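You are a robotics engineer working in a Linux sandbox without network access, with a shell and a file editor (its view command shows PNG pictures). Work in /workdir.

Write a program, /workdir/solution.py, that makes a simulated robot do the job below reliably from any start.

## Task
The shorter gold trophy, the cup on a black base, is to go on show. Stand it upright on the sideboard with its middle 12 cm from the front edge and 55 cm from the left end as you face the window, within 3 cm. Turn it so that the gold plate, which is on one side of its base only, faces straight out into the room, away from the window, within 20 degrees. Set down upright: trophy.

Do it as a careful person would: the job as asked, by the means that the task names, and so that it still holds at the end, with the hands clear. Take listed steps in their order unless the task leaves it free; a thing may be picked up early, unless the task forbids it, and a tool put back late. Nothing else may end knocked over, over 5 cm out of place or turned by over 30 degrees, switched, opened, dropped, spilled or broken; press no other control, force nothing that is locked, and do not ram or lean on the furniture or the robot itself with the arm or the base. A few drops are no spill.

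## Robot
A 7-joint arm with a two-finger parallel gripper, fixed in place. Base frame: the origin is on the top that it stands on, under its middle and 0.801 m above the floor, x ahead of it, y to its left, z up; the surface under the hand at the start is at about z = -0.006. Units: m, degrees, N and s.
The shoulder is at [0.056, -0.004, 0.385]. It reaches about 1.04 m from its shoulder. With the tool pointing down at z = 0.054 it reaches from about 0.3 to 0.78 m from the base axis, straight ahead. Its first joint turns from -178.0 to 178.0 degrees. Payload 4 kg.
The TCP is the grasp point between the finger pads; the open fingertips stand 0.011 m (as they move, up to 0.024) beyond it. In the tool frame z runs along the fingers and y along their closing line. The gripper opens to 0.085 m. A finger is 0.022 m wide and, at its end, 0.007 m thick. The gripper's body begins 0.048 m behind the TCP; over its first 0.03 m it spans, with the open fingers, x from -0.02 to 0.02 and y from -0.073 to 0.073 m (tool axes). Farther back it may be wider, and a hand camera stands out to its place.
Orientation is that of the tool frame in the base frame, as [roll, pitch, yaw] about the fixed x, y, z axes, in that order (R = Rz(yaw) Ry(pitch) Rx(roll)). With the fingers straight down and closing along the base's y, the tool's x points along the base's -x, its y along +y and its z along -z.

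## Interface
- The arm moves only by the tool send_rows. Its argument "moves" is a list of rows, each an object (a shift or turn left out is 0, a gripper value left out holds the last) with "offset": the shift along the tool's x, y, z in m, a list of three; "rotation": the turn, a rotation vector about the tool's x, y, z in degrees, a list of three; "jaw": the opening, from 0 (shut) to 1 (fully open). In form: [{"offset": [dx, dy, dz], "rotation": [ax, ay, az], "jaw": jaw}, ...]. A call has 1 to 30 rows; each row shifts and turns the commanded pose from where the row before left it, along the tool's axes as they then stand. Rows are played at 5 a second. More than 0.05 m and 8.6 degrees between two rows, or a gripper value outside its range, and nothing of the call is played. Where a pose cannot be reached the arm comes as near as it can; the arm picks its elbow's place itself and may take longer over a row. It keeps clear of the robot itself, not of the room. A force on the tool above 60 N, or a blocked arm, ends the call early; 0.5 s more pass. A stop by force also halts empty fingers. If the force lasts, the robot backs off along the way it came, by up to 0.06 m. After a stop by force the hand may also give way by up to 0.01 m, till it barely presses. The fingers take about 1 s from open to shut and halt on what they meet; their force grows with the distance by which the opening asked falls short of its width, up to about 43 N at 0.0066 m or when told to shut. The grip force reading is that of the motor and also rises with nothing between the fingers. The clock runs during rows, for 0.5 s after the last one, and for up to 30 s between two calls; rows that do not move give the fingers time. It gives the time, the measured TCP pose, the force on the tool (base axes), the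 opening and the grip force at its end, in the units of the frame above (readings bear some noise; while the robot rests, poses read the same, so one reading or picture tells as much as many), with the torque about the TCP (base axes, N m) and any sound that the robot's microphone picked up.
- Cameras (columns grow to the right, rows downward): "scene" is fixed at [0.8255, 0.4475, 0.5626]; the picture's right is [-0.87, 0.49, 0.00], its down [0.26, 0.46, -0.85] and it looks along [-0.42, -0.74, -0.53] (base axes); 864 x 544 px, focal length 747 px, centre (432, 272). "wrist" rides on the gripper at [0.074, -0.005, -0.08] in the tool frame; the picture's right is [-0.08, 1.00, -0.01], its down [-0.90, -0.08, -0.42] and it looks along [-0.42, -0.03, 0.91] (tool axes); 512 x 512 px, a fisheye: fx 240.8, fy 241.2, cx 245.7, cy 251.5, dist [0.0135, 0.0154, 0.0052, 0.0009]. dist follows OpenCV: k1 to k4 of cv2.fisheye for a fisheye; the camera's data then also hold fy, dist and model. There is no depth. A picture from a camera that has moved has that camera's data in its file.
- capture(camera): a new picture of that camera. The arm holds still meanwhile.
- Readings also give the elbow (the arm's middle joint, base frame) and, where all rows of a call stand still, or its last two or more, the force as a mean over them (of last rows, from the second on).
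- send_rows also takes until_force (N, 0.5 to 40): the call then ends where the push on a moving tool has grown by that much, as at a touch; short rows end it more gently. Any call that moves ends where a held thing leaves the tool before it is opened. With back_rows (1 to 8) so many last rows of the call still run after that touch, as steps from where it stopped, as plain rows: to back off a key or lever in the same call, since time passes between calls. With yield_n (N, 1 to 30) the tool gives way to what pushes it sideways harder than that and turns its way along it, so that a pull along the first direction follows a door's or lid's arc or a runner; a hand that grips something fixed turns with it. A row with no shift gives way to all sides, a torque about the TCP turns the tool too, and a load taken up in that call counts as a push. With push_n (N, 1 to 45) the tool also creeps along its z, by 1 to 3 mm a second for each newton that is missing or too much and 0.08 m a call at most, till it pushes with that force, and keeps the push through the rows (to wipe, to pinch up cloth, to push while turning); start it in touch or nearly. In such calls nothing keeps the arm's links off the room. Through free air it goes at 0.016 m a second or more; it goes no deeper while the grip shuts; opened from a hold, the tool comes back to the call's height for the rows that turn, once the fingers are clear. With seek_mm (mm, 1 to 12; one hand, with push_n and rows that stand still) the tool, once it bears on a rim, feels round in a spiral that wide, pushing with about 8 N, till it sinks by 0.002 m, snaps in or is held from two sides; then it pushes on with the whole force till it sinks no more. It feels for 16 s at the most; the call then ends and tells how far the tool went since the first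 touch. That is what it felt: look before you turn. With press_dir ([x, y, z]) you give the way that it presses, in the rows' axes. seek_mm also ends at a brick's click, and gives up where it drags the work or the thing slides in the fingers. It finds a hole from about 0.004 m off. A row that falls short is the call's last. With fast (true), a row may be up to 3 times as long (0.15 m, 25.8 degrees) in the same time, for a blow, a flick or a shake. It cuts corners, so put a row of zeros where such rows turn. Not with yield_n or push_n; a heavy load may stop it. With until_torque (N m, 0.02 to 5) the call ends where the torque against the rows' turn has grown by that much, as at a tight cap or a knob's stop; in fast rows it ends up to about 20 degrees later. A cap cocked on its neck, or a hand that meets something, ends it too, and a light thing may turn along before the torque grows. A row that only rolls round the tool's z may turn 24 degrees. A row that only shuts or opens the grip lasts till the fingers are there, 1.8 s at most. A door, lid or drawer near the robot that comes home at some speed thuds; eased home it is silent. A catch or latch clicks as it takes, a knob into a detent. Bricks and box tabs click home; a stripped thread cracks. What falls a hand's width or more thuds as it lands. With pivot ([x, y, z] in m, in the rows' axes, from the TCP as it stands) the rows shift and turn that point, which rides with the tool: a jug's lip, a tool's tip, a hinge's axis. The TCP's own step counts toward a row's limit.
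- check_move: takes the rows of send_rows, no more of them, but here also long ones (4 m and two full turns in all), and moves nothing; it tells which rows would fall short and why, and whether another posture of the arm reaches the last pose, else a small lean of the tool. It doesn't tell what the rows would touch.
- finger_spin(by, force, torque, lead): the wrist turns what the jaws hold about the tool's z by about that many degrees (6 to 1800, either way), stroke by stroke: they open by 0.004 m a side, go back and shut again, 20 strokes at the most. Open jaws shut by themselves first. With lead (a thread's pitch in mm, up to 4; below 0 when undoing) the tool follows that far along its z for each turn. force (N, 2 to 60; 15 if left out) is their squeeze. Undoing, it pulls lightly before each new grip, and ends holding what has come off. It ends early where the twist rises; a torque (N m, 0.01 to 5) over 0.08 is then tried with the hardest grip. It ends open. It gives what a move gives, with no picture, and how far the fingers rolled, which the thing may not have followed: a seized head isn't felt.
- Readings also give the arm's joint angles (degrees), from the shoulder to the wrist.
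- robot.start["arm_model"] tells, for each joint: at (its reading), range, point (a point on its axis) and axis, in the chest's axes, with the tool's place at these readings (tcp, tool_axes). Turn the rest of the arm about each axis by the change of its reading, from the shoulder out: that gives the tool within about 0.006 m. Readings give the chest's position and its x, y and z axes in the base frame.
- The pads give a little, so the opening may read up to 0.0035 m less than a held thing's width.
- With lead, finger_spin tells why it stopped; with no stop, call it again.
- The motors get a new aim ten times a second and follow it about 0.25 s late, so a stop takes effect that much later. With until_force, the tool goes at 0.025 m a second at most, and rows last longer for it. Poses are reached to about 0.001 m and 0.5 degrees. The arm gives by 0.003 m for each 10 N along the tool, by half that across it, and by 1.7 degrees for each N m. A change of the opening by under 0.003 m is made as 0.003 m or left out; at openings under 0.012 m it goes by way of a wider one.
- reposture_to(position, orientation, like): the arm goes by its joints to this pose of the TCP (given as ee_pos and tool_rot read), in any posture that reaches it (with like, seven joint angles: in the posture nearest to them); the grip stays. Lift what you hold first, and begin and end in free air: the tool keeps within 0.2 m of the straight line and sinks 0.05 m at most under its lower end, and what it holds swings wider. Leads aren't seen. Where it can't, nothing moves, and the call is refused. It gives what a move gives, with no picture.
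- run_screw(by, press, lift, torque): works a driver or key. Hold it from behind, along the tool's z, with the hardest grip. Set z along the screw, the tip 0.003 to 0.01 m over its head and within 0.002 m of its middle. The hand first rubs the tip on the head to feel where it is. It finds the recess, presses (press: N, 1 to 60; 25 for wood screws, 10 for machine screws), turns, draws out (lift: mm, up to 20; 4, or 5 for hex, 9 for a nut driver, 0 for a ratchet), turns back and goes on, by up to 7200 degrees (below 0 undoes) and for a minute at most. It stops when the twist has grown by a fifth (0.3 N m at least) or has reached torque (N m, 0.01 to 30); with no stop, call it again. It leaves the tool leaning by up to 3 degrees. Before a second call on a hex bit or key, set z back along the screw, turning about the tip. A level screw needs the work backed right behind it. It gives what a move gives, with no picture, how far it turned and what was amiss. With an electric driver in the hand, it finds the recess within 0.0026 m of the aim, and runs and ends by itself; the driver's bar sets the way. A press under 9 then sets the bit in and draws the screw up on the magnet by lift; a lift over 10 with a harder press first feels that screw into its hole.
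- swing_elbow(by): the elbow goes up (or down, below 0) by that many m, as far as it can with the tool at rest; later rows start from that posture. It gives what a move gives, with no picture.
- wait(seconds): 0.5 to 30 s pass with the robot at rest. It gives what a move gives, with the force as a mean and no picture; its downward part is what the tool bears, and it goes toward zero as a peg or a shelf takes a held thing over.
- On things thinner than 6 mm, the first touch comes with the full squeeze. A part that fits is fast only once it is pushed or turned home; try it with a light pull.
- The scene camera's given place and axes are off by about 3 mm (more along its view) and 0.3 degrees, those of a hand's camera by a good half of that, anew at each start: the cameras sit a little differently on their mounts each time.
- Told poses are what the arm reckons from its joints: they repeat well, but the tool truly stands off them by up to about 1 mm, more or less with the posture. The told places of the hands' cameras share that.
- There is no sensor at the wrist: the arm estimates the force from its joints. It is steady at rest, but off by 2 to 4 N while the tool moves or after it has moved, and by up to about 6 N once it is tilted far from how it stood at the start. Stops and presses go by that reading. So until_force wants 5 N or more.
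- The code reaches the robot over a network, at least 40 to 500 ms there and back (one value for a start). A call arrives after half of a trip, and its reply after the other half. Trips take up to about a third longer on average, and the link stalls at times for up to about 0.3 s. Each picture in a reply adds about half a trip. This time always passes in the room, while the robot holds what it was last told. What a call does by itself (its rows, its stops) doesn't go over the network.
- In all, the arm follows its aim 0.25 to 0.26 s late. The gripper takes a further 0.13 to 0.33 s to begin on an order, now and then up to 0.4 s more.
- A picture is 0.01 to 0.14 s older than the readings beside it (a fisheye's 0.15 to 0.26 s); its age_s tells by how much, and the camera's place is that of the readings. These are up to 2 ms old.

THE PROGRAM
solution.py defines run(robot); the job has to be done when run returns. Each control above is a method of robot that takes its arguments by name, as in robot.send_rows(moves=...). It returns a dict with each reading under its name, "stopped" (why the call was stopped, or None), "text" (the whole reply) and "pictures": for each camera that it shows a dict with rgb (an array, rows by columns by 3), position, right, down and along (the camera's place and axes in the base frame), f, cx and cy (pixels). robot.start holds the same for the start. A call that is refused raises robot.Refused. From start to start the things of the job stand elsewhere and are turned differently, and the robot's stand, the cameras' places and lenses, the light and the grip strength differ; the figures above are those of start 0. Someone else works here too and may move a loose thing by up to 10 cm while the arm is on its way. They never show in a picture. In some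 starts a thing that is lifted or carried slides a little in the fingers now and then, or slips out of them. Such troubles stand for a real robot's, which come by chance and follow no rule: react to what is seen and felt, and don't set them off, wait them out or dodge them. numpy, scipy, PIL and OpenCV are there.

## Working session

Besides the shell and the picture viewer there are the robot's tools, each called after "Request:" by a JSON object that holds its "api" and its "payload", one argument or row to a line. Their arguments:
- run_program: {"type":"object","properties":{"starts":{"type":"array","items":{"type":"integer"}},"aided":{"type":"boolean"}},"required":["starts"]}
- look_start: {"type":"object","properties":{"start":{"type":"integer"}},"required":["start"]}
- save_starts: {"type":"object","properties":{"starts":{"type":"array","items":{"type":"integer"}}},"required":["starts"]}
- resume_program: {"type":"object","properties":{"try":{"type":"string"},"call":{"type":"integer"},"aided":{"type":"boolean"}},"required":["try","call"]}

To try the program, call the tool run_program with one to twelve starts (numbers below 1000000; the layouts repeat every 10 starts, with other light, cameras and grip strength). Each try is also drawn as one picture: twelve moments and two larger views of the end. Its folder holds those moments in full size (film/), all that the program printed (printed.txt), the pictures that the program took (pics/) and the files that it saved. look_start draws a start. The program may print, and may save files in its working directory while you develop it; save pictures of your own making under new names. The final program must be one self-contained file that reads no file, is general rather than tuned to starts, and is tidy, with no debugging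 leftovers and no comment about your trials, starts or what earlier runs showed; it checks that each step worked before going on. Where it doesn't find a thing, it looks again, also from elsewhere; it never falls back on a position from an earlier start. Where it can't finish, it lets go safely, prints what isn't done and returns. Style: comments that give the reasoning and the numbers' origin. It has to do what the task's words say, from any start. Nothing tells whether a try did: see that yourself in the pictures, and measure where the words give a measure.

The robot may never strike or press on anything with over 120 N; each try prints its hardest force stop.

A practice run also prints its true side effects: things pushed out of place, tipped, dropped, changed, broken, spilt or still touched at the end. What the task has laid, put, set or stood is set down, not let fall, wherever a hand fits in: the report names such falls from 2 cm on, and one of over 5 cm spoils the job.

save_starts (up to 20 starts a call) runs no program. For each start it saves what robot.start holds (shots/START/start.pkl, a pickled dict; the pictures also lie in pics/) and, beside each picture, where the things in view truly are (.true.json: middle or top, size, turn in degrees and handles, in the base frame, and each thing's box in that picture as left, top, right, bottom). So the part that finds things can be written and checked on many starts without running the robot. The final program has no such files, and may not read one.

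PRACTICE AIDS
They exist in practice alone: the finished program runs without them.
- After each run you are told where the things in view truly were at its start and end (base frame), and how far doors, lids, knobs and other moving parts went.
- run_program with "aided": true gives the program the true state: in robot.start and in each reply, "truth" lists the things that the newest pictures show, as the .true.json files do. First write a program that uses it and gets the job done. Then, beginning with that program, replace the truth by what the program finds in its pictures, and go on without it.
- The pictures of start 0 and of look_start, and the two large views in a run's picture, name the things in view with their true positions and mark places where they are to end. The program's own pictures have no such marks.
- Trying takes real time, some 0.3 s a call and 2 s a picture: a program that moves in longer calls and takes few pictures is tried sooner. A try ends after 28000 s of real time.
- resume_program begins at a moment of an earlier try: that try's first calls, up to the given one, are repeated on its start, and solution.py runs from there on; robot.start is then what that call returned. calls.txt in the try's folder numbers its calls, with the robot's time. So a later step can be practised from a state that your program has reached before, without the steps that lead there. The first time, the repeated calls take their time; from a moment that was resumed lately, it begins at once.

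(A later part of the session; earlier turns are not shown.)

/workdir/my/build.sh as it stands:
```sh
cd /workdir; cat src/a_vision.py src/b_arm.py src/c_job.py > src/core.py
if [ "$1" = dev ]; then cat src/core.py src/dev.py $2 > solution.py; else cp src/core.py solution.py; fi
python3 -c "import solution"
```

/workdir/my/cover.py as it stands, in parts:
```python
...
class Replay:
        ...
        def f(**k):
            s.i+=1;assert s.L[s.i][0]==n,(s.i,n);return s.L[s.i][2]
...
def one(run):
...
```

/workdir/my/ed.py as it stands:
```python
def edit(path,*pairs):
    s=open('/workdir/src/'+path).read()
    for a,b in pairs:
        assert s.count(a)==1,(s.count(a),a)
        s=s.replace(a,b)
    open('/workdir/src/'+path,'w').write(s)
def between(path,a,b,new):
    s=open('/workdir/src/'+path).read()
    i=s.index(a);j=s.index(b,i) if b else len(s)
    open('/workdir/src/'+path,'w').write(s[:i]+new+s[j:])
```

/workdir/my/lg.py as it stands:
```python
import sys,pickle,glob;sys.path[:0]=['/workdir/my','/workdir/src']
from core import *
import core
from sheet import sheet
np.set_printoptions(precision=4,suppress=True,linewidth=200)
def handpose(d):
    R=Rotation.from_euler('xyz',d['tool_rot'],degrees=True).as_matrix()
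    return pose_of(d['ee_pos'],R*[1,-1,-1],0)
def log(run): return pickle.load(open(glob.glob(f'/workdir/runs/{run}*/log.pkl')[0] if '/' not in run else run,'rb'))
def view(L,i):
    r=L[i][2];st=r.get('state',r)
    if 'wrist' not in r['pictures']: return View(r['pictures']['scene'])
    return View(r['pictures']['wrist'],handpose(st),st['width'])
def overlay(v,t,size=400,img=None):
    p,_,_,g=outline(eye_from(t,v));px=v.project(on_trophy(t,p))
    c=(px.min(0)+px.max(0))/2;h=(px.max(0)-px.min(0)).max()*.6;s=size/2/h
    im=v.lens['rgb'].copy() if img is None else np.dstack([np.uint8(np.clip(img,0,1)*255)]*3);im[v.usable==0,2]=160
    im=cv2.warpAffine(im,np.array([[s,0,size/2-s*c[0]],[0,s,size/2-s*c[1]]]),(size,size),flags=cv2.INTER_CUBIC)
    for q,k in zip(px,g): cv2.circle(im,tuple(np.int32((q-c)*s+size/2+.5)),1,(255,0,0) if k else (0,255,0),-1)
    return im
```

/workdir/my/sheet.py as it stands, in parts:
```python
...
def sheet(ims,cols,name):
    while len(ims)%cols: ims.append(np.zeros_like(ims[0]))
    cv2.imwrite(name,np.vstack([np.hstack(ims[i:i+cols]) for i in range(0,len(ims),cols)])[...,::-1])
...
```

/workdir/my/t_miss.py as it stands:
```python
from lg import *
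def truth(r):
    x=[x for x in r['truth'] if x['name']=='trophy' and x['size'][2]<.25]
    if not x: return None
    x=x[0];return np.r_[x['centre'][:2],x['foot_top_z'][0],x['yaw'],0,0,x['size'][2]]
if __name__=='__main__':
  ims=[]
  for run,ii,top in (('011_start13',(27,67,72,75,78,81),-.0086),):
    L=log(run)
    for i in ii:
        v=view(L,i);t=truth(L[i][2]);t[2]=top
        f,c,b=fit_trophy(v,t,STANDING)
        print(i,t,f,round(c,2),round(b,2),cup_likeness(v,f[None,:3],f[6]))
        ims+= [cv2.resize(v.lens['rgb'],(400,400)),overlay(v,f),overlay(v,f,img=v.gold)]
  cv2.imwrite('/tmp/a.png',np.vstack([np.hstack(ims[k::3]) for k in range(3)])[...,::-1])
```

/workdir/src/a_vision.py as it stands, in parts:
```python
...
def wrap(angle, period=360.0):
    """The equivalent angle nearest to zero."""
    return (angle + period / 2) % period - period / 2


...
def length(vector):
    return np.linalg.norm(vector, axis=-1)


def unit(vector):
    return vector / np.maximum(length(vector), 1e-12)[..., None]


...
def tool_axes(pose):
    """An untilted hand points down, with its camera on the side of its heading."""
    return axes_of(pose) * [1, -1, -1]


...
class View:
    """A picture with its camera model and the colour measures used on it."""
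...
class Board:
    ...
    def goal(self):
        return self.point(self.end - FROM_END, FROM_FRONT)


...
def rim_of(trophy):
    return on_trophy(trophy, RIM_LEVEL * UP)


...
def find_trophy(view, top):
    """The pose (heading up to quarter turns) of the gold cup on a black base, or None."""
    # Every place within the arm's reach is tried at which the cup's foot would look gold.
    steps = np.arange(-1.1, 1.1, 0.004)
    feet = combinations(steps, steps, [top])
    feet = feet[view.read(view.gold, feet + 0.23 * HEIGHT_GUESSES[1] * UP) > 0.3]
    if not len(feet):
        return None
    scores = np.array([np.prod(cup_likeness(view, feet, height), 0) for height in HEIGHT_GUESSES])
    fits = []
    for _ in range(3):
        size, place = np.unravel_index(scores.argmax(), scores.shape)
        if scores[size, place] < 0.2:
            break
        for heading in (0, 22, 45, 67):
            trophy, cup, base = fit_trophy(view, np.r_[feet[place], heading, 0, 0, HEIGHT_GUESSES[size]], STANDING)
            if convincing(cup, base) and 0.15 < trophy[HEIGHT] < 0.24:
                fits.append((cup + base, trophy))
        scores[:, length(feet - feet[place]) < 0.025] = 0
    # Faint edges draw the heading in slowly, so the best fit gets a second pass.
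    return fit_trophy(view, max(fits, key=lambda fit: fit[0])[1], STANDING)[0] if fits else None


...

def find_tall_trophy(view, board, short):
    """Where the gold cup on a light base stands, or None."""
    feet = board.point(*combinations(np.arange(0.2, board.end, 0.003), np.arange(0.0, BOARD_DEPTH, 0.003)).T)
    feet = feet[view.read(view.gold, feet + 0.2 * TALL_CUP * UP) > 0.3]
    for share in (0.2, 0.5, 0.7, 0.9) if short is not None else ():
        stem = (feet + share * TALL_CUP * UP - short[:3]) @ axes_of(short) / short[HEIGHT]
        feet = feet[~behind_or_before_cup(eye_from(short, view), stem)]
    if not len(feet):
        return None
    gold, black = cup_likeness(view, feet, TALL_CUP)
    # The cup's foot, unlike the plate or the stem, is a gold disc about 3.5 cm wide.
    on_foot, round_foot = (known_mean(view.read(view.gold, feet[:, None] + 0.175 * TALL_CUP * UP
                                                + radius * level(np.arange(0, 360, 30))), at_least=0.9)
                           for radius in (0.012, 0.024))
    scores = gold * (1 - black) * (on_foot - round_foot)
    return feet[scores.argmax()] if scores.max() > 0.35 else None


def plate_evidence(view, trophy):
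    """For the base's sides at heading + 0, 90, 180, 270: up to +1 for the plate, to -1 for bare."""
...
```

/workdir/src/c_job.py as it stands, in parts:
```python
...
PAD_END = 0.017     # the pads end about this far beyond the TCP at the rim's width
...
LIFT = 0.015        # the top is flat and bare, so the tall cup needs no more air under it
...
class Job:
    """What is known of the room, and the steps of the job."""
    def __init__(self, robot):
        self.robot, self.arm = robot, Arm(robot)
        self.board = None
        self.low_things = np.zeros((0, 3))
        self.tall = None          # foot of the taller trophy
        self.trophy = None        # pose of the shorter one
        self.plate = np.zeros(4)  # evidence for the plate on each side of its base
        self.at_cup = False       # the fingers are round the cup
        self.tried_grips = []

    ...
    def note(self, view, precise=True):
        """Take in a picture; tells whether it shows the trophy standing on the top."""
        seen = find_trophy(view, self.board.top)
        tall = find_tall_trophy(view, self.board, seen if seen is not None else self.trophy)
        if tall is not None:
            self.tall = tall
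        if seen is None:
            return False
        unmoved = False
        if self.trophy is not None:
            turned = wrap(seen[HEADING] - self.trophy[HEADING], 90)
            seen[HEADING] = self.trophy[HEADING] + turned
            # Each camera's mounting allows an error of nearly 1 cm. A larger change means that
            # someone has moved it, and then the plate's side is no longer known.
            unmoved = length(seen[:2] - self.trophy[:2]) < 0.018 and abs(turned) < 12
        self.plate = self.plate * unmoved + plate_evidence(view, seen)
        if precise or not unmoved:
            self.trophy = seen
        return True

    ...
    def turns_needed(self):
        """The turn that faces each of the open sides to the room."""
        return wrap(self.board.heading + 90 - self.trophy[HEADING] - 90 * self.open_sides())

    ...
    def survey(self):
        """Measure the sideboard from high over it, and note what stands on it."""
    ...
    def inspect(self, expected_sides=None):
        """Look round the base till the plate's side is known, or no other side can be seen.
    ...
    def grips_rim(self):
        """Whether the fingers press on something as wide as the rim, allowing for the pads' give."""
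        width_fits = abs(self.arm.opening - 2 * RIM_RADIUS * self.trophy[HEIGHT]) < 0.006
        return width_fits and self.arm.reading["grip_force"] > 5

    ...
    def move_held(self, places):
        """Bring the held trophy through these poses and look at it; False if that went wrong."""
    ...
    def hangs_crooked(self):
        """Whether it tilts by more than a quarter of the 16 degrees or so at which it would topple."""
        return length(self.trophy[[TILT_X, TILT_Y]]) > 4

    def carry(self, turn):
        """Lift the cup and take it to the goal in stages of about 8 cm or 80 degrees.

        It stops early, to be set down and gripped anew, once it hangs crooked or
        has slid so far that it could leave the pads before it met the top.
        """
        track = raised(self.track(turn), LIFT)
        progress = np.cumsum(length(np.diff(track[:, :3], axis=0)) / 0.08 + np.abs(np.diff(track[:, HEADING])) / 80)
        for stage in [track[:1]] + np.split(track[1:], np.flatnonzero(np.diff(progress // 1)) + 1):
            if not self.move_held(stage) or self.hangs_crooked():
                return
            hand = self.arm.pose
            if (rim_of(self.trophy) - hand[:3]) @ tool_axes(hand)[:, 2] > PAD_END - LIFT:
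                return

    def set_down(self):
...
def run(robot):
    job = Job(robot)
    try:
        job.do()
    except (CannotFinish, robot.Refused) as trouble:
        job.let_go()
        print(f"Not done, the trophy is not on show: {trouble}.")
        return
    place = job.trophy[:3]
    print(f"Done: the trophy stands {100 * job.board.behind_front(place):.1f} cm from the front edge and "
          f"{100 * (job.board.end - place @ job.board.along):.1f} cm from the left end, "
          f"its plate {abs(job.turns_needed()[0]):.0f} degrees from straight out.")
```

Request:
{"api": "run_program", "payload": {
  "starts": [100,101,102,103,104,105,106,107,108,109,110,111]
}}

```text
start 100: the program ran to its end; ended at 78 s after 36 calls; force stops 0; side effects: none; picture: runs/017_start100/film.png
truly, at the start (base frame, m): trophy middle [0.531, -0.16, 0.085], turned 109.0 degrees; trophy middle [0.796, -0.277, 0.147], turned 179.0 degrees; disc player power button middle [0.893, -0.003, 0.024], slid to -0.0 (shut 0.0, open 0.003)
truly, at the end (base frame, m): trophy middle [0.706, 0.013, 0.085], turned 179.0 degrees; sideboard top top [0.114, -0.081, -0.006], turned 179.0 degrees
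truly, parts that move: disc player power button slides from 0 (shut) to 3 (open) mm: -0 at the start, -0 to -0 on the way, -0 at the end; disc player play button slides from 0 (shut) to 3 (open) mm: -0 at the start, -0 to -0 on the way, -0 at the end; disc player eject button slides from 0 (shut) to 3 (open) mm: -0 at the start, -0 to -0 on the way, -0 at the end; louvred window shutter slides from 0 (shut) to 560 (open) mm: 0 at the start, 0 to 0 on the way, 0 at the end; disc tray slides from 0 (shut) to 148 (open) mm: 0 at the start, 0 to 0 on the way, 0 at the end
Done: the trophy stands 12.1 cm from the front edge and 54.8 cm from the left end, its plate 1 degrees from straight out.

start 101: the program ran to its end; ended at 79 s after 32 calls; force stops 0; side effects: none; picture: runs/017_start101/film.png
truly, at the start (base frame, m): trophy middle [0.528, 0.463, 0.096], turned 146.0 degrees
truly, at the end (base frame, m): trophy middle [0.392, 0.521, 0.096], turned -135.0 degrees
truly, parts that move: disc player power button slides from 0 (shut) to 3 (open) mm: -0 at the start, -0 to -0 on the way, -0 at the end; disc player play button slides from 0 (shut) to 3 (open) mm: -0 at the start, -0 to -0 on the way, -0 at the end; disc player eject button slides from 0 (shut) to 3 (open) mm: -0 at the start, -0 to -0 on the way, -0 at the end; louvred window shutter slides from 0 (shut) to 560 (open) mm: 0 at the start, 0 to 0 on the way, 0 at the end; disc tray slides from 0 (shut) to 148 (open) mm: 0 at the start, 0 to 0 on the way, 0 at the end
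Done: the trophy stands 12.0 cm from the front edge and 54.9 cm from the left end, its plate 1 degrees from straight out.

start 102: the program ran to its end; ended at 86 s after 34 calls; force stops 0; side effects: none; picture: runs/017_start102/film.png
truly, at the start (base frame, m): trophy middle [0.521, 0.234, 0.091], turned -53.0 degrees; sideboard top top [0.104, -0.02, -0.007], turned -139.0 degrees
truly, at the end (base frame, m): trophy middle [0.495, 0.448, 0.091], turned -139.0 degrees; sideboard top top [0.104, -0.02, -0.007], turned -139.0 degrees
truly, parts that move: louvred window shutter slides from 0 (shut) to 560 (open) mm: 0 at the start, 0 to 0 on the way, 0 at the end; disc player power button slides from 0 (shut) to 3 (open) mm: -0 at the start, -0 to -0 on the way, -0 at the end; disc player play button slides from 0 (shut) to 3 (open) mm: -0 at the start, -0 to -0 on the way, -0 at the end; disc player eject button slides from 0 (shut) to 3 (open) mm: -0 at the start, -0 to -0 on the way, -0 at the end
Done: the trophy stands 12.4 cm from the front edge and 55.1 cm from the left end, its plate 1 degrees from straight out.

start 103: the program ran to its end; ended at 62 s after 28 calls; force stops 0; side effects: none; picture: runs/017_start103/film.png
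truly, at the start (base frame, m): trophy middle [0.592, 0.537, 0.096], turned -102.0 degrees; sideboard top top [0.128, 0.011, -0.001], turned -137.0 degrees
truly, at the end (base frame, m): trophy middle [0.496, 0.495, 0.096], turned -136.0 degrees; sideboard top top [0.128, 0.011, -0.001], turned -137.0 degrees
truly, parts that move: disc player power button slides from 0 (shut) to 3 (open) mm: -0 at the start, -0 to -0 on the way, -0 at the end; disc player play button slides from 0 (shut) to 3 (open) mm: -0 at the start, -0 to -0 on the way, -0 at the end; disc player eject button slides from 0 (shut) to 3 (open) mm: -0 at the start, -0 to -0 on the way, -0 at the end; disc tray slides from 0 (shut) to 148 (open) mm: 0 at the start, 0 to 0 on the way, 0 at the end
Done: the trophy stands 11.7 cm from the front edge and 55.1 cm from the left end, its plate 1 degrees from straight out.

start 104: the program ran to its end; ended at 120 s after 58 calls; force stops 0; side effects: none; picture: runs/017_start104/film.png
truly, at the start (base frame, m): trophy middle [0.443, 0.641, 0.101], turned 159.0 degrees; trophy middle [0.667, 0.378, 0.171], turned -133.0 degrees
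truly, at the end (base frame, m): trophy middle [0.394, 0.508, 0.101], turned -133.0 degrees
truly, parts that move: disc player power button slides from 0 (shut) to 3 (open) mm: -0 at the start, -0 to -0 on the way, -0 at the end; disc player play button slides from 0 (shut) to 3 (open) mm: -0 at the start, -0 to -0 on the way, -0 at the end; disc player eject button slides from 0 (shut) to 3 (open) mm: -0 at the start, -0 to -0 on the way, -0 at the end; louvred window shutter slides from 0 (shut) to 560 (open) mm: 0 at the start, 0 to 0 on the way, 0 at the end; disc tray slides from 0 (shut) to 148 (open) mm: 0 at the start, 0 to 0 on the way, 0 at the end
Done: the trophy stands 11.9 cm from the front edge and 54.9 cm from the left end, its plate 1 degrees from straight out.

start 105: the program ran to its end; ended at 126 s after 58 calls; force stops 0; side effects: none; picture: runs/017_start105/film.png
truly, at the start (base frame, m): trophy middle [0.461, 0.648, 0.1], turned -43.0 degrees
truly, at the end (base frame, m): trophy middle [0.449, 0.556, 0.1], turned -134.0 degrees; sideboard top top [0.102, 0.061, -0.003], turned -135.0 degrees
truly, parts that move: disc player power button slides from 0 (shut) to 3 (open) mm: -0 at the start, -0 to -0 on the way, -0 at the end; disc player play button slides from 0 (shut) to 3 (open) mm: -0 at the start, -0 to -0 on the way, -0 at the end; disc player eject button slides from 0 (shut) to 3 (open) mm: -0 at the start, -0 to -0 on the way, -0 at the end; disc tray slides from 0 (shut) to 148 (open) mm: 0 at the start, 0 to 0 on the way, 0 at the end
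Done: the trophy stands 12.6 cm from the front edge and 55.2 cm from the left end, its plate 1 degrees from straight out.

start 106: the program ran to its end; ended at 67 s after 31 calls; force stops 0; side effects: none; picture: runs/017_start106/film.png
truly, at the start (base frame, m): trophy middle [0.542, 0.342, 0.083], turned -94.0 degrees; sideboard top top [0.09, -0.064, -0.01], turned -135.0 degrees; trophy middle [0.709, 0.285, 0.146], turned -135.0 degrees
truly, at the end (base frame, m): trophy middle [0.443, 0.431, 0.083], turned -136.0 degrees
truly, parts that move: louvred window shutter slides from 0 (shut) to 560 (open) mm: 0 at the start, 0 to 0 on the way, 0 at the end; disc player power button slides from 0 (shut) to 3 (open) mm: -0 at the start, -0 to -0 on the way, -0 at the end; disc player play button slides from 0 (shut) to 3 (open) mm: -0 at the start, -0 to -0 on the way, -0 at the end
Done: the trophy stands 12.0 cm from the front edge and 54.8 cm from the left end, its plate 1 degrees from straight out.

start 107: the program ran to its end; ended at 79 s after 37 calls; force stops 0; side effects: none; picture: runs/017_start107/film.png
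truly, at the start (base frame, m): trophy middle [0.528, 0.187, 0.086], turned -46.0 degrees; trophy middle [0.773, -0.128, 0.149], turned -173.0 degrees; disc player power button middle [0.834, 0.156, 0.021], slid to -0.0 (shut 0.0, open 0.003)
truly, at the end (base frame, m): trophy middle [0.652, 0.147, 0.086], turned -173.0 degrees
truly, parts that move: disc player power button slides from 0 (shut) to 3 (open) mm: -0 at the start, -0 to -0 on the way, -0 at the end; disc player play button slides from 0 (shut) to 3 (open) mm: -0 at the start, -0 to -0 on the way, -0 at the end; disc player eject button slides from 0 (shut) to 3 (open) mm: -0 at the start, -0 to -0 on the way, -0 at the end; louvred window shutter slides from 0 (shut) to 560 (open) mm: 0 at the start, 0 to 0 on the way, 0 at the end; disc tray slides from 0 (shut) to 148 (open) mm: 0 at the start, 0 to 0 on the way, 0 at the end
Done: the trophy stands 12.7 cm from the front edge and 55.3 cm from the left end, its plate 1 degrees from straight out.

start 108: the program ran to its end; ended at 90 s after 37 calls; force stops 0; side effects: none; picture: runs/017_start108/film.png
truly, at the start (base frame, m): trophy middle [0.513, 0.215, 0.096], turned -165.0 degrees; trophy middle [0.655, 0.34, 0.161], turned -136.0 degrees
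truly, at the end (base frame, m): trophy middle [0.388, 0.487, 0.096], turned -137.0 degrees
truly, parts that move: disc player power button slides from 0 (shut) to 3 (open) mm: -0 at the start, -0 to -0 on the way, -0 at the end; disc player play button slides from 0 (shut) to 3 (open) mm: -0 at the start, -0 to -0 on the way, -0 at the end; disc player eject button slides from 0 (shut) to 3 (open) mm: -0 at the start, -0 to -0 on the way, -0 at the end; louvred window shutter slides from 0 (shut) to 560 (open) mm: 0 at the start, 0 to 0 on the way, 0 at the end; disc tray slides from 0 (shut) to 148 (open) mm: 0 at the start, 0 to 0 on the way, 0 at the end
Done: the trophy stands 12.0 cm from the front edge and 55.0 cm from the left end, its plate 0 degrees from straight out.

start 109: the program ran to its end; ended at 74 s after 33 calls; force stops 0; side effects: none; picture: runs/017_start109/film.png
truly, at the start (base frame, m): trophy middle [0.522, 0.331, 0.087], turned -168.0 degrees; sideboard top top [0.092, -0.011, -0.007], turned -131.0 degrees; trophy middle [0.687, 0.378, 0.15], turned -131.0 degrees
truly, at the end (base frame, m): trophy middle [0.412, 0.504, 0.087], turned -131.0 degrees; sideboard top top [0.092, -0.011, -0.007], turned -131.0 degrees
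truly, parts that move: louvred window shutter slides from 0 (shut) to 560 (open) mm: 0 at the start, 0 to 0 on the way, 0 at the end; disc player power button slides from 0 (shut) to 3 (open) mm: -0 at the start, -0 to -0 on the way, -0 at the end; disc player play button slides from 0 (shut) to 3 (open) mm: -0 at the start, -0 to -0 on the way, -0 at the end
Done: the trophy stands 12.2 cm from the front edge and 55.2 cm from the left end, its plate 1 degrees from straight out.

start 110: the program ran to its end; ended at 76 s after 35 calls; force stops 0; side effects: none; picture: runs/017_start110/film.png
truly, at the start (base frame, m): trophy middle [0.531, -0.16, 0.085], turned 109.0 degrees; sideboard top top [0.114, -0.081, -0.006], turned 179.0 degrees; trophy middle [0.796, -0.277, 0.147], turned 179.0 degrees
truly, at the end (base frame, m): trophy middle [0.72, 0.016, 0.085], turned 180.0 degrees; sideboard top top [0.114, -0.081, -0.006], turned 179.0 degrees
truly, parts that move: disc player eject button slides from 0 (shut) to 3 (open) mm: -0 at the start, -0 to -0 on the way, -0 at the end; disc player power button slides from 0 (shut) to 3 (open) mm: -0 at the start, -0 to -0 on the way, -0 at the end; disc player play button slides from 0 (shut) to 3 (open) mm: -0 at the start, -0 to -0 on the way, -0 at the end
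Done: the trophy stands 12.1 cm from the front edge and 55.0 cm from the left end, its plate 0 degrees from straight out.

start 111: the program ran to its end; ended at 74 s after 33 calls; force stops 0; side effects: none; picture: runs/017_start111/film.png
truly, at the start (base frame, m): trophy middle [0.528, 0.463, 0.096], turned 146.0 degrees; trophy middle [0.654, 0.37, 0.162], turned -136.0 degrees; disc player power button middle [0.53, 0.633, 0.028], slid to -0.0 (shut 0.0, open 0.003); disc player play button middle [0.555, 0.657, 0.028], slid to -0.0 (shut 0.0, open 0.003)
truly, at the end (base frame, m): trophy middle [0.385, 0.521, 0.096], turned -136.0 degrees
truly, parts that move: disc player power button slides from 0 (shut) to 3 (open) mm: -0 at the start, -0 to -0 on the way, -0 at the end; disc player play button slides from 0 (shut) to 3 (open) mm: -0 at the start, -0 to -0 on the way, -0 at the end; louvred window shutter slides from 0 (shut) to 560 (open) mm: 0 at the start, 0 to 0 on the way, 0 at the end; disc player eject button slides from 0 (shut) to 3 (open) mm: -0 at the start, -0 to -0 on the way, -0 at the end; disc tray slides from 0 (shut) to 148 (open) mm: 0 at the start, 0 to 0 on the way, 0 at the end
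Done: the trophy stands 12.1 cm from the front edge and 55.0 cm from the left end, its plate 2 degrees from straight out.
```

View /workdir/runs/017_start104/film.png

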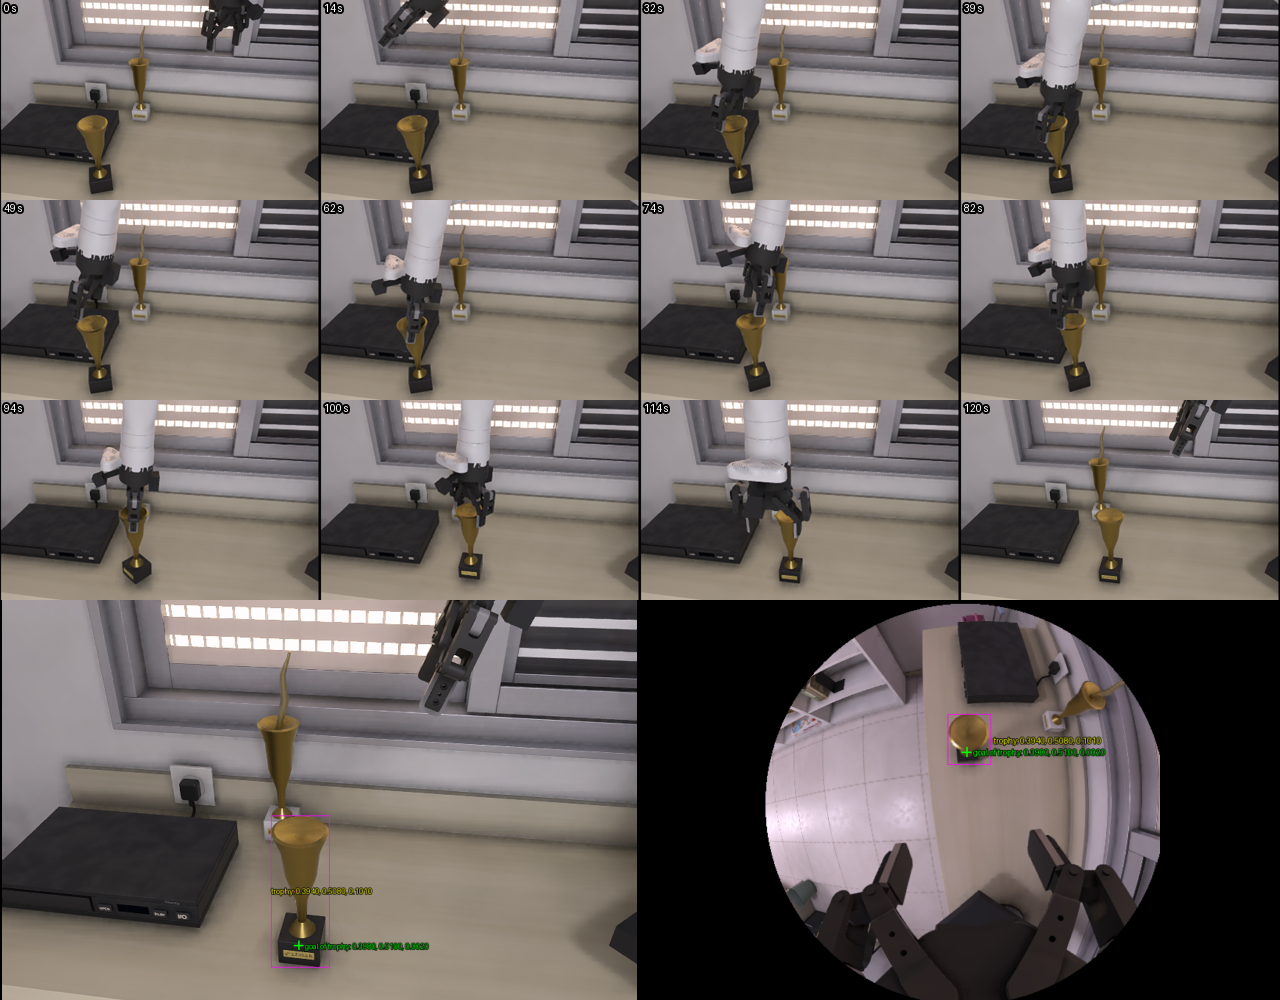

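```bash
cd /workdir && cat > my/score.py <<'E'
import sys,numpy as np,glob
G={0:(.715,.012,179),1:(.393,.518,-136),2:(.488,.452,-139),3:(.495,.497,-137),4:(.394,.509,-133),5:(.452,.559,-135),6:(.441,.434,-135),7:(.654,.158,-173),8:(.393,.488,-136),9:(.413,.509,-131)}
for a in sys.argv[1:]:
    k,x,y,t=map(float,a.split(','));g=G[int(k)%10];print('%d: %.0f mm %.0f deg;'%(k,1e3*np.hypot(x-g[0],y-g[1]),(t-g[2]+180)%360-180),end=' ')
E
python3 my/score.py 100,.706,.013,179 101,.392,.521,-135 102,.495,.448,-139 103,.496,.495,-136 104,.394,.508,-133 105,.449,.556,-134 106,.443,.431,-136 107,.652,.147,-173 108,.388,.487,-137 109,.412,.504,-131 110,.72,.016,180 111,.385,.521,-136; echo; sed -n '18,36p' runs/017_start104/calls.txt | cut -c1-140
```

```text
100: 9 mm 0 deg; 101: 3 mm 1 deg; 102: 8 mm 0 deg; 103: 2 mm 1 deg; 104: 1 mm 0 deg; 105: 4 mm 1 deg; 106: 4 mm -1 deg; 107: 11 mm 0 deg; 108: 5 mm -1 deg; 109: 5 mm 0 deg; 110: 6 mm 1 deg; 111: 9 mm 0 deg; 
18 41.4 s send_rows
19 41.5 s capture
20 43.6 s send_rows
21 46.1 s send_rows
22 48.5 s send_rows
23 48.7 s capture
24 51.9 s send_rows
25 52.1 s capture
26 55.6 s send_rows
27 55.7 s capture
28 59.5 s send_rows
29 61.6 s send_rows
30 63.7 s send_rows
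31 63.8 s capture
32 67.2 s send_rows
33 67.4 s capture
34 69.4 s send_rows
35 71.5 s send_rows
36 73.7 s send_rows
```

```bash
cd /workdir/my && python3 - <<'E'
from ed import *
edit('c_job.py',('''            if not self.move_held(stage) or self.hangs_crooked():
                return
            hand = self.arm.pose
            if (rim_of(self.trophy) - hand[:3]) @ tool_axes(hand)[:, 2] > PAD_END - LIFT:
                return
''','''            if not self.move_held(stage):
                print("The carry is broken off." if self.grips_rim() else "The cup has slipped out of the fingers.")
                return
            hand = self.arm.pose
            if self.hangs_crooked() or (rim_of(self.trophy) - hand[:3]) @ tool_axes(hand)[:, 2] > PAD_END - LIFT:
                print("The cup has slid in the fingers, so it is set down.")
                return
'''),('{abs(job.turns_needed()[0]):.0f} degrees','{abs(job.turns_needed()[0]):.1f} degrees'))
E
sh build.sh
```

```text
(no output)
```

Request:
{"api": "run_program", "payload": {
  "starts": [2012,2113,2214,2315,2416,2517,2618,2719,2820,2921,3027,3128]
}}

```text
start 2012: the program ran to its end; ended at 103 s after 46 calls; force stops 0; side effects: none; picture: runs/018_start2012/film.png
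truly, at the start (base frame, m): trophy middle [0.521, 0.234, 0.091], turned -53.0 degrees; sideboard top top [0.104, -0.02, -0.007], turned -139.0 degrees
truly, at the end (base frame, m): trophy middle [0.49, 0.441, 0.091], turned -139.0 degrees; sideboard top top [0.104, -0.02, -0.007], turned -139.0 degrees
truly, parts that move: louvred window shutter slides from 0 (shut) to 560 (open) mm: 0 at the start, 0 to 0 on the way, 0 at the end; disc player power button slides from 0 (shut) to 3 (open) mm: -0 at the start, -0 to -0 on the way, -0 at the end; disc player play button slides from 0 (shut) to 3 (open) mm: -0 at the start, -0 to -0 on the way, -0 at the end
The cup has slid in the fingers, so it is set down.
The cup has slid in the fingers, so it is set down.
Done: the trophy stands 12.3 cm from the front edge and 55.3 cm from the left end, its plate 1.3 degrees from straight out.

start 2113: the program ran to its end; ended at 141 s after 58 calls; force stops 0; side effects: none; picture: runs/018_start2113/film.png
truly, at the start (base frame, m): trophy middle [0.592, 0.538, 0.096], turned -102.0 degrees
truly, at the end (base frame, m): trophy middle [0.491, 0.494, 0.096], turned -137.0 degrees; sideboard top top [0.128, 0.011, -0.001], turned -137.0 degrees
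truly, parts that move: disc player power button slides from 0 (shut) to 3 (open) mm: -0 at the start, -0 to -0 on the way, -0 at the end; disc player play button slides from 0 (shut) to 3 (open) mm: -0 at the start, -0 to -0 on the way, -0 at the end; disc player eject button slides from 0 (shut) to 3 (open) mm: -0 at the start, -0 to -0 on the way, -0 at the end; disc tray slides from 0 (shut) to 148 (open) mm: 0 at the start, 0 to 0 on the way, 0 at the end
The cup has slid in the fingers, so it is set down.
The cup has slid in the fingers, so it is set down.
Done: the trophy stands 11.8 cm from the front edge and 55.2 cm from the left end, its plate 0.3 degrees from straight out.

start 2214: the program ran to its end; ended at 71 s after 32 calls; force stops 0; side effects: none; picture: runs/018_start2214/film.png
truly, at the start (base frame, m): trophy middle [0.443, 0.641, 0.101], turned 159.0 degrees; sideboard top top [0.065, 0.001, -0.003], turned -133.0 degrees; trophy middle [0.667, 0.378, 0.171], turned -133.0 degrees; disc player cord middle [0.756, 0.495, 0.005]; disc player play button middle [0.551, 0.658, 0.027], slid to -0.0 (shut 0.0, open 0.003); disc player plug middle [0.817, 0.491, 0.063], turned -133.0 degrees
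truly, at the end (base frame, m): trophy middle [0.393, 0.511, 0.101], turned -132.0 degrees
truly, parts that move: disc player play button slides from 0 (shut) to 3 (open) mm: -0 at the start, -0 to -0 on the way, -0 at the end; disc player eject button slides from 0 (shut) to 3 (open) mm: -0 at the start, -0 to -0 on the way, -0 at the end; louvred window shutter slides from 0 (shut) to 560 (open) mm: 0 at the start, 0 to 0 on the way, 0 at the end; disc tray slides from 0 (shut) to 148 (open) mm: 0 at the start, 0 to 0 on the way, 0 at the end; disc player power button slides from 0 (shut) to 3 (open) mm: -0 at the start, -0 to -0 on the way, -0 at the end
Done: the trophy stands 12.2 cm from the front edge and 55.2 cm from the left end, its plate 0.2 degrees from straight out.

start 2315: the program ran to its end; ended at 90 s after 35 calls; force stops 0; side effects: none; picture: runs/018_start2315/film.png
truly, at the start (base frame, m): trophy middle [0.461, 0.648, 0.1], turned -43.0 degrees; sideboard top top [0.102, 0.061, -0.003], turned -135.0 degrees; trophy middle [0.717, 0.417, 0.17], turned -135.0 degrees
truly, at the end (base frame, m): trophy middle [0.45, 0.559, 0.1], turned -135.0 degrees; sideboard top top [0.102, 0.061, -0.003], turned -135.0 degrees
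truly, parts that move: disc player power button slides from 0 (shut) to 3 (open) mm: -0 at the start, -0 to -0 on the way, -0 at the end; disc player play button slides from 0 (shut) to 3 (open) mm: -0 at the start, -0 to -0 on the way, -0 at the end; disc player eject button slides from 0 (shut) to 3 (open) mm: -0 at the start, -0 to -0 on the way, -0 at the end; disc tray slides from 0 (shut) to 148 (open) mm: 0 at the start, 0 to 0 on the way, 0 at the end
Done: the trophy stands 12.4 cm from the front edge and 55.1 cm from the left end, its plate 0.2 degrees from straight out.

start 2416: the program ran to its end; ended at 64 s after 31 calls; force stops 0; side effects: none; picture: runs/018_start2416/film.png
truly, at the start (base frame, m): trophy middle [0.542, 0.342, 0.083], turned -94.0 degrees; sideboard top top [0.09, -0.064, -0.01], turned -135.0 degrees; trophy middle [0.709, 0.286, 0.146], turned -135.0 degrees
truly, at the end (base frame, m): trophy middle [0.442, 0.43, 0.083], turned -134.0 degrees
truly, parts that move: disc player power button slides from 0 (shut) to 3 (open) mm: -0 at the start, -0 to -0 on the way, -0 at the end; disc player play button slides from 0 (shut) to 3 (open) mm: -0 at the start, -0 to -0 on the way, -0 at the end; disc player eject button slides from 0 (shut) to 3 (open) mm: -0 at the start, -0 to -0 on the way, -0 at the end; louvred window shutter slides from 0 (shut) to 560 (open) mm: 0 at the start, 0 to 0 on the way, 0 at the end; disc tray slides from 0 (shut) to 148 (open) mm: 0 at the start, 0 to 0 on the way, 0 at the end
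Done: the trophy stands 12.1 cm from the front edge and 55.2 cm from the left end, its plate 0.4 degrees from straight out.

start 2517: the program ran to its end; ended at 97 s after 38 calls; force stops 0; side effects: none; picture: runs/018_start2517/film.png
truly, at the start (base frame, m): trophy middle [0.528, 0.187, 0.086], turned -46.0 degrees; sideboard top top [0.071, -0.019, -0.009], turned -173.0 degrees
truly, at the end (base frame, m): trophy middle [0.656, 0.149, 0.086], turned -173.0 degrees; sideboard top top [0.071, -0.019, -0.009], turned -173.0 degrees
truly, parts that move: louvred window shutter slides from 0 (shut) to 560 (open) mm: 0 at the start, 0 to 0 on the way, 0 at the end; disc player power button slides from 0 (shut) to 3 (open) mm: -0 at the start, -0 to -0 on the way, -0 at the end; disc player play button slides from 0 (shut) to 3 (open) mm: -0 at the start, -0 to -0 on the way, -0 at the end
Done: the trophy stands 12.3 cm from the front edge and 54.8 cm from the left end, its plate 0.2 degrees from straight out.

start 2618: the program ran to its end; ended at 82 s after 34 calls; force stops 0; side effects: none; picture: runs/018_start2618/film.png
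truly, at the start (base frame, m): trophy middle [0.513, 0.215, 0.096], turned -165.0 degrees; trophy middle [0.655, 0.34, 0.161], turned -136.0 degrees; disc player power button middle [0.53, 0.602, 0.027], slid to -0.0 (shut 0.0, open 0.003)
truly, at the end (base frame, m): trophy middle [0.393, 0.484, 0.096], turned -136.0 degrees
truly, parts that move: disc player power button slides from 0 (shut) to 3 (open) mm: -0 at the start, -0 to -0 on the way, -0 at the end; louvred window shutter slides from 0 (shut) to 560 (open) mm: 0 at the start, 0 to 0 on the way, 0 at the end; disc player play button slides from 0 (shut) to 3 (open) mm: -0 at the start, -0 to -0 on the way, -0 at the end; disc player eject button slides from 0 (shut) to 3 (open) mm: -0 at the start, -0 to -0 on the way, -0 at the end; disc tray slides from 0 (shut) to 148 (open) mm: 0 at the start, 0 to 0 on the way, 0 at the end
Done: the trophy stands 12.2 cm from the front edge and 55.0 cm from the left end, its plate 0.2 degrees from straight out.

start 2719: the program ran to its end; ended at 92 s after 35 calls; force stops 0; side effects: none; picture: runs/018_start2719/film.png
truly, at the start (base frame, m): trophy middle [0.522, 0.331, 0.087], turned -168.0 degrees; sideboard top top [0.092, -0.011, -0.007], turned -131.0 degrees
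truly, at the end (base frame, m): trophy middle [0.412, 0.504, 0.087], turned -132.0 degrees
truly, parts that move: disc player power button slides from 0 (shut) to 3 (open) mm: -0 at the start, -0 to -0 on the way, -0 at the end; disc player play button slides from 0 (shut) to 3 (open) mm: -0 at the start, -0 to -0 on the way, -0 at the end; disc player eject button slides from 0 (shut) to 3 (open) mm: -0 at the start, -0 to -0 on the way, -0 at the end; louvred window shutter slides from 0 (shut) to 560 (open) mm: 0 at the start, 0 to 0 on the way, 0 at the end; disc tray slides from 0 (shut) to 148 (open) mm: 0 at the start, 0 to 0 on the way, 0 at the end
Done: the trophy stands 12.3 cm from the front edge and 55.2 cm from the left end, its plate 0.6 degrees from straight out.

start 2820: the program ran to its end; ended at 112 s after 50 calls; force stops 0; side effects: none; picture: runs/018_start2820/film.png
truly, at the start (base frame, m): trophy middle [0.531, -0.16, 0.085], turned 109.0 degrees; sideboard top top [0.114, -0.081, -0.006], turned 179.0 degrees
truly, at the end (base frame, m): trophy middle [0.713, 0.009, 0.085], turned 180.0 degrees; sideboard top top [0.114, -0.081, -0.006], turned 179.0 degrees
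truly, parts that move: louvred window shutter slides from 0 (shut) to 560 (open) mm: 0 at the start, 0 to 0 on the way, 0 at the end; disc player power button slides from 0 (shut) to 3 (open) mm: -0 at the start, -0 to -0 on the way, -0 at the end; disc player play button slides from 0 (shut) to 3 (open) mm: -0 at the start, -0 to -0 on the way, -0 at the end; disc player eject button slides from 0 (shut) to 3 (open) mm: -0 at the start, -0 to -0 on the way, -0 at the end
The cup has slid in the fingers, so it is set down.
Done: the trophy stands 12.7 cm from the front edge and 54.7 cm from the left end, its plate 0.2 degrees from straight out.

start 2921: the program ran to its end; ended at 74 s after 33 calls; force stops 0; side effects: none; picture: runs/018_start2921/film.png
truly, at the start (base frame, m): trophy middle [0.528, 0.463, 0.096], turned 146.0 degrees
truly, at the end (base frame, m): trophy middle [0.39, 0.521, 0.096], turned -141.0 degrees
truly, parts that move: disc player power button slides from 0 (shut) to 3 (open) mm: -0 at the start, -0 to -0 on the way, -0 at the end; disc player play button slides from 0 (shut) to 3 (open) mm: -0 at the start, -0 to -0 on the way, -0 at the end; disc player eject button slides from 0 (shut) to 3 (open) mm: -0 at the start, -0 to -0 on the way, -0 at the end; louvred window shutter slides from 0 (shut) to 560 (open) mm: 0 at the start, 0 to 0 on the way, 0 at the end; disc tray slides from 0 (shut) to 148 (open) mm: 0 at the start, 0 to 0 on the way, 0 at the end
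The cup has slid in the fingers, so it is set down.
Done: the trophy stands 12.1 cm from the front edge and 54.5 cm from the left end, its plate 5.1 degrees from straight out.

start 3027: the program ran to its end; ended at 98 s after 37 calls; force stops 0; side effects: none; picture: runs/018_start3027/film.png
truly, at the start (base frame, m): trophy middle [0.528, 0.187, 0.086], turned -46.0 degrees; sideboard top top [0.071, -0.019, -0.009], turned -173.0 degrees
truly, at the end (base frame, m): trophy middle [0.655, 0.146, 0.086], turned -173.0 degrees; sideboard top top [0.071, -0.019, -0.009], turned -173.0 degrees
truly, parts that move: louvred window shutter slides from 0 (shut) to 560 (open) mm: 0 at the start, 0 to 0 on the way, 0 at the end; disc player power button slides from 0 (shut) to 3 (open) mm: -0 at the start, -0 to -0 on the way, -0 at the end; disc player play button slides from 0 (shut) to 3 (open) mm: -0 at the start, -0 to -0 on the way, -0 at the end; disc player eject button slides from 0 (shut) to 3 (open) mm: -0 at the start, -0 to -0 on the way, -0 at the end
Done: the trophy stands 12.6 cm from the front edge and 54.8 cm from the left end, its plate 0.4 degrees from straight out.

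start 3128: the program ran to its end; ended at 102 s after 47 calls; force stops 0; side effects: none; picture: runs/018_start3128/film.png
truly, at the start (base frame, m): trophy middle [0.513, 0.215, 0.096], turned -165.0 degrees; trophy middle [0.655, 0.34, 0.161], turned -136.0 degrees
truly, at the end (base frame, m): trophy middle [0.392, 0.49, 0.096], turned -136.0 degrees
truly, parts that move: disc player power button slides from 0 (shut) to 3 (open) mm: -0 at the start, -0 to -0 on the way, -0 at the end; disc player play button slides from 0 (shut) to 3 (open) mm: -0 at the start, -0 to -0 on the way, -0 at the end; disc player eject button slides from 0 (shut) to 3 (open) mm: -0 at the start, -0 to -0 on the way, -0 at the end; louvred window shutter slides from 0 (shut) to 560 (open) mm: 0 at the start, 0 to 0 on the way, 0 at the end; disc tray slides from 0 (shut) to 148 (open) mm: 0 at the start, 0 to 0 on the way, 0 at the end
The cup has slid in the fingers, so it is set down.
Done: the trophy stands 12.2 cm from the front edge and 54.9 cm from the left end, its plate 0.2 degrees from straight out.
```

```bash
cd /workdir/my && python3 score.py 2012,.49,.441,-139 2113,.491,.494,-137 2214,.393,.511,-132 2315,.45,.559,-135 2416,.442,.43,-134 2517,.656,.149,-173 2618,.393,.484,-136 2719,.412,.504,-132 2820,.713,.009,180 2921,.39,.521,-141 3027,.655,.146,-173 3128,.392,.49,-136; echo; cat > harsh.py <<'E'
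from cover import *
from t_miss import truth
from score import G
import re
cv2.setNumThreads(1)
def go(a):
    run,seed=a;L=log(run);rng=np.random.default_rng(seed+int(run.split('start')[1])*100);k=int(run.split('start')[1])
    P={c:(np.exp(rng.uniform(-.12,.12,3))*np.exp(rng.uniform(-.5,.4)),rng.uniform(.3,1.),rng.uniform(0,4),rng.uniform(.8,1.2)) for c in('wrist','scene')}
    for n,kw,r in L[:26]:
        for c,p in r.get('pictures',{}).items():
            g,b,s,sat=P[c];im=cv2.GaussianBlur(np.float32(p['rgb']),(0,0),b);m=im.mean(2,keepdims=True)
            p['rgb']=np.uint8(np.clip((m+sat*(im-m))*g+rng.normal(0,s,im.shape),0,255))
    j=Job(Replay(L))
    try: j.survey()
    except (AssertionError,CannotFinish) as e: return run,seed,'more',np.round(np.r_[P['wrist']],2)
    e=length(j.board.goal()[:2]-G[k%10][:2]);miss=0;bad=0;n=0
    for i in range(j.robot.i+1,26):
        if L[i][0]=='capture' and L[i][2]['state']['width']>.08 and truth(L[i][2]) is not None:
            v=view(L,i);t=find_trophy(v,j.board.top);tr=truth(L[i][2]);n+=1
            if t is None: miss+=1
            else:
                sg=-np.ones(4);sg[int(round(wrap(tr[3]-90-t[3])/90))%4]=1
                bad+=(plate_evidence(v,t)*sg).min()<-.3 or length(t[:2]-tr[:2])>.012 or abs(wrap(t[3]-tr[3],90))>8
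    return run,seed,e,j.trophy is None,j.tall is None,len(j.low_things),n,miss,int(bad),np.round(np.r_[P['wrist']],2)
if __name__=='__main__':
    runs=[f.split('/')[-1] for f in sorted(glob.glob('/workdir/runs/013_*')+glob.glob('/workdir/runs/007_*'))]
    R=mp.Pool().map(go,[(r,s) for r in runs for s in range(4)],1)
    print(len(R),'goal err',np.percentile([r[2] for r in R if r[2]!='more'],[50,90,100]))
    for r in R:
        if r[2]=='more' or r[2]>.016 or r[3] or r[4] or r[7] or r[8] or not 700<r[5]<1300: print(*r)
E
time python3 harsh.py
```

```text
2012: 11 mm 0 deg; 2113: 5 mm 0 deg; 2214: 2 mm 1 deg; 2315: 2 mm 0 deg; 2416: 4 mm 1 deg; 2517: 9 mm 0 deg; 2618: 4 mm 0 deg; 2719: 5 mm -1 deg; 2820: 4 mm 1 deg; 2921: 4 mm -5 deg; 3027: 12 mm 0 deg; 3128: 2 mm 0 deg; 
80 goal err [0.0042 0.008  0.0094]
007_start18 0 0.0027144159383380843 False False 1052 5 3 0 [0.96 0.95 0.96 0.47 3.38 0.8 ]
007_start18 1 0.00208929412657034 False False 1053 5 3 0 [0.7  0.6  0.62 0.41 0.38 0.92]
007_start18 2 0.002377963991518405 False False 1051 5 3 0 [1.11 1.   1.02 0.38 1.42 0.88]
007_start18 3 0.0013205278466070023 False False 1053 5 3 0 [0.76 0.83 0.71 0.41 2.55 0.96]
013_start29 1 0.007330430669612559 False True 999 2 0 0 [0.91 0.86 0.96 0.99 1.87 0.91]
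013_start31 2 0.0038506488564333656 False True 1020 3 0 0 [0.81 0.79 0.75 0.39 2.2  0.83]
real	4m59.172s
user	9m42.398s
sys	0m5.362s
```

```bash
cd /workdir/my && cat > t_tall.py <<'E'
from cover import *
import re,inspect
cv2.setNumThreads(1)
src=inspect.getsource(core.find_tall_trophy)
src=re.sub(r'return feet\[scores.argmax\(\)\] if .*','k=scores.argmax();return feet[k],scores[k],gold[k],black[k],on_foot[k],round_foot[k]',src).replace('def find_tall_trophy','def ft');exec(src)
def go(run):
    L=log(run);j=Job(Replay(L));j.survey()
    tr=[x for e in L for x in e[2].get('truth',[]) if x['name']=='trophy' and x['size'][2]>.25][0]['centre']
    vs=[View(L[0][2]['pictures']['scene']),j.arm.first_view]+[view(L,i) for i in range(j.robot.i+1) if L[i][0]=='capture'];o=run[4:]
    for v in vs:
        r=ft(v,j.board,j.trophy)
        o+='      -   ' if r is None else '  %.2f/%3.0f'%(r[1],1e3*length(r[0][:2]-tr[:2]))
    return o+'  '+str(np.round(r[2:],2) if r else '')
if __name__=='__main__':
    print('\n'.join(mp.Pool().map(go,[f.split('/')[-1] for f in sorted(glob.glob('/workdir/runs/013_*')+glob.glob('/workdir/runs/016_*'))])))
E
python3 t_tall.py
```

```text
start21  0.84/  7  -0.00/368  0.67/  3  0.46/  8      -     0.63/  3  [0.8  0.   0.82 0.04]
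start22  0.80/ 14  0.78/  2  0.89/  3  0.81/  5  0.87/  5  0.65/  3  [0.76 0.   0.9  0.04]
start23  0.63/ 10  0.00/ 74  0.76/  2  0.75/  2  0.70/  5  0.89/  3  [0.98 0.   0.99 0.08]
start24  0.80/ 17  0.00/ 68  0.88/  3  0.90/  9  0.04/307  0.62/  5  [0.67 0.   0.93 0.02]
start26  0.60/ 12      -     0.51/  1  0.45/  1      -     0.32/  1  [0.64 0.07 0.67 0.14]
start27  0.56/  7  0.20/  5  0.44/  1  0.41/  4  0.36/ 32  0.41/  1  [0.6  0.   0.7  0.03]
start28  0.90/  4  0.17/  4  0.63/  2  0.64/  2      -     0.50/  2  [0.67 0.   0.76 0.01]
start29  0.43/  5  0.22/ 69  0.55/  2  0.52/  2  0.37/ 41  0.46/  2  [0.6  0.   0.79 0.03]
start30  0.45/  6  0.23/  4  0.42/  2  0.39/  2  0.53/  3  0.49/  2  [0.63 0.02 0.85 0.05]
start31  0.38/  8      -     0.64/  1  0.42/  3  0.13/ 42  0.50/  1  [0.64 0.   0.79 0.02]
start32  0.64/  9  0.67/  3  0.71/  1  0.62/  2  0.43/ 35  0.57/  1  [0.71 0.   0.82 0.02]
start35  0.66/ 15  0.34/ 11  0.86/  6  0.89/  9  0.69/  3  0.81/  3  [0.85 0.   0.99 0.04]
start41  0.37/ 74  0.00/ 70  0.79/  5  0.59/ 12  0.00/179  0.55/  5  [0.7  0.   0.8  0.01]
start42  0.90/  3  0.01/267  0.83/  3  0.82/  3  0.91/  3  0.61/  2  [0.72 0.   0.89 0.03]
start44  0.16/ 12  0.34/ 12  0.93/  5  0.89/  7  0.22/ 42  0.69/  4  [0.76 0.   0.95 0.04]
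start47  0.55/ 14  0.28/  5  0.65/  6  0.59/  6  0.39/ 28  0.50/  2  [0.73 0.   0.73 0.04]
```

```bash
cd /workdir/my && cat > t_tall2.py <<'E'
from cover import *
import re
cv2.setNumThreads(1)
def go(run):
    L=log(run);j=Job(Replay(L));j.survey();o=[]
    tr=np.array([x for e in L for x in e[2].get('truth',[]) if x['name']=='trophy' and x['size'][2]>.25][0]['centre'])
    from t_miss import truth
    for i,(n,k,r) in enumerate(L):
        if n=='capture' and k['camera']=='wrist' and r['state']['width']>.08 and truth(r) is not None:
            v=view(L,i);p,s=find_tall_trophy(v,j.board,truth(r))
            if p is not None and s>.2: o.append((run,i,s,length(p[:2]-tr[:2]),np.degrees(np.arccos(unit(v.origin-p)[2]))))
    return o
if __name__=='__main__':
    R=sum(mp.Pool().map(go,[f.split('/')[-1] for f in sorted(glob.glob('/workdir/runs/01[356]_*'))],1),[])
    print(len(R),sum(r[2]>.35 for r in R))
    print(*['%s/%d s%.2f e%.0f a%.0f;'%(r[0][9:],r[1],r[2],1e3*r[3],r[4]) for r in R if r[3]>.02 and r[2]>.3])
E
python3 - <<'E'
from ed import *
edit('a_vision.py',('''    """Where the gold cup on a light base stands, or None."""''','''    """The likeliest place of the gold cup on a light base, and its likeness from 0 to 1."""'''),
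('''    if not len(feet):
        return None
    gold, black = cup_likeness''','''    if not len(feet):
        return None, 0.0
    gold, black = cup_likeness'''),
('''    return feet[scores.argmax()] if scores.max() > 0.35 else None''','''    return feet[scores.argmax()], scores.max()'''))
edit('c_job.py',('''        tall = find_tall_trophy(view, self.board, seen if seen is not None else self.trophy)
        if tall is not None:
            self.tall = tall
''','''        tall, likeness = find_tall_trophy(view, self.board, seen if seen is not None else self.trophy)
        # A faint sighting is better than none; it gives way to a better one, or to any clear one.
        if likeness > np.clip(self.tall_likeness, 0.2, 0.35) and (precise or self.tall is None):
            self.tall, self.tall_likeness = tall, likeness
'''),('''        self.tall = None          # foot of the taller trophy
''','''        self.tall = None          # foot of the taller trophy
        self.tall_likeness = 0.0  # how clearly it was seen there
'''))
E
sh build.sh; time python3 t_tall2.py
```

```text
382 353
27/7 s0.36 e32 a33; 29/7 s0.37 e41 a34; 32/7 s0.43 e35 a34; 42/122 s0.59 e20 a59; 47/7 s0.39 e28 a32;
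real	1m9.295s
user	2m11.989s
sys	0m1.721s
```

```bash
cd /workdir/my && cat > t_v.py <<'E'
from cover import *
from t_miss import truth
ims=[]
for run in ('013_start27','013_start29','013_start32','016_start47'):
    L=log(run);j=Job(Replay(L));j.survey();v=view(L,7);p,s=find_tall_trophy(v,j.board,truth(L[7][2]))
    ims.append(overlay(v,np.r_[p,0,0,0,.22],300))
sheet(ims,4,'/tmp/a.png')
E
python3 t_v.py
```

```text
(no output)
```

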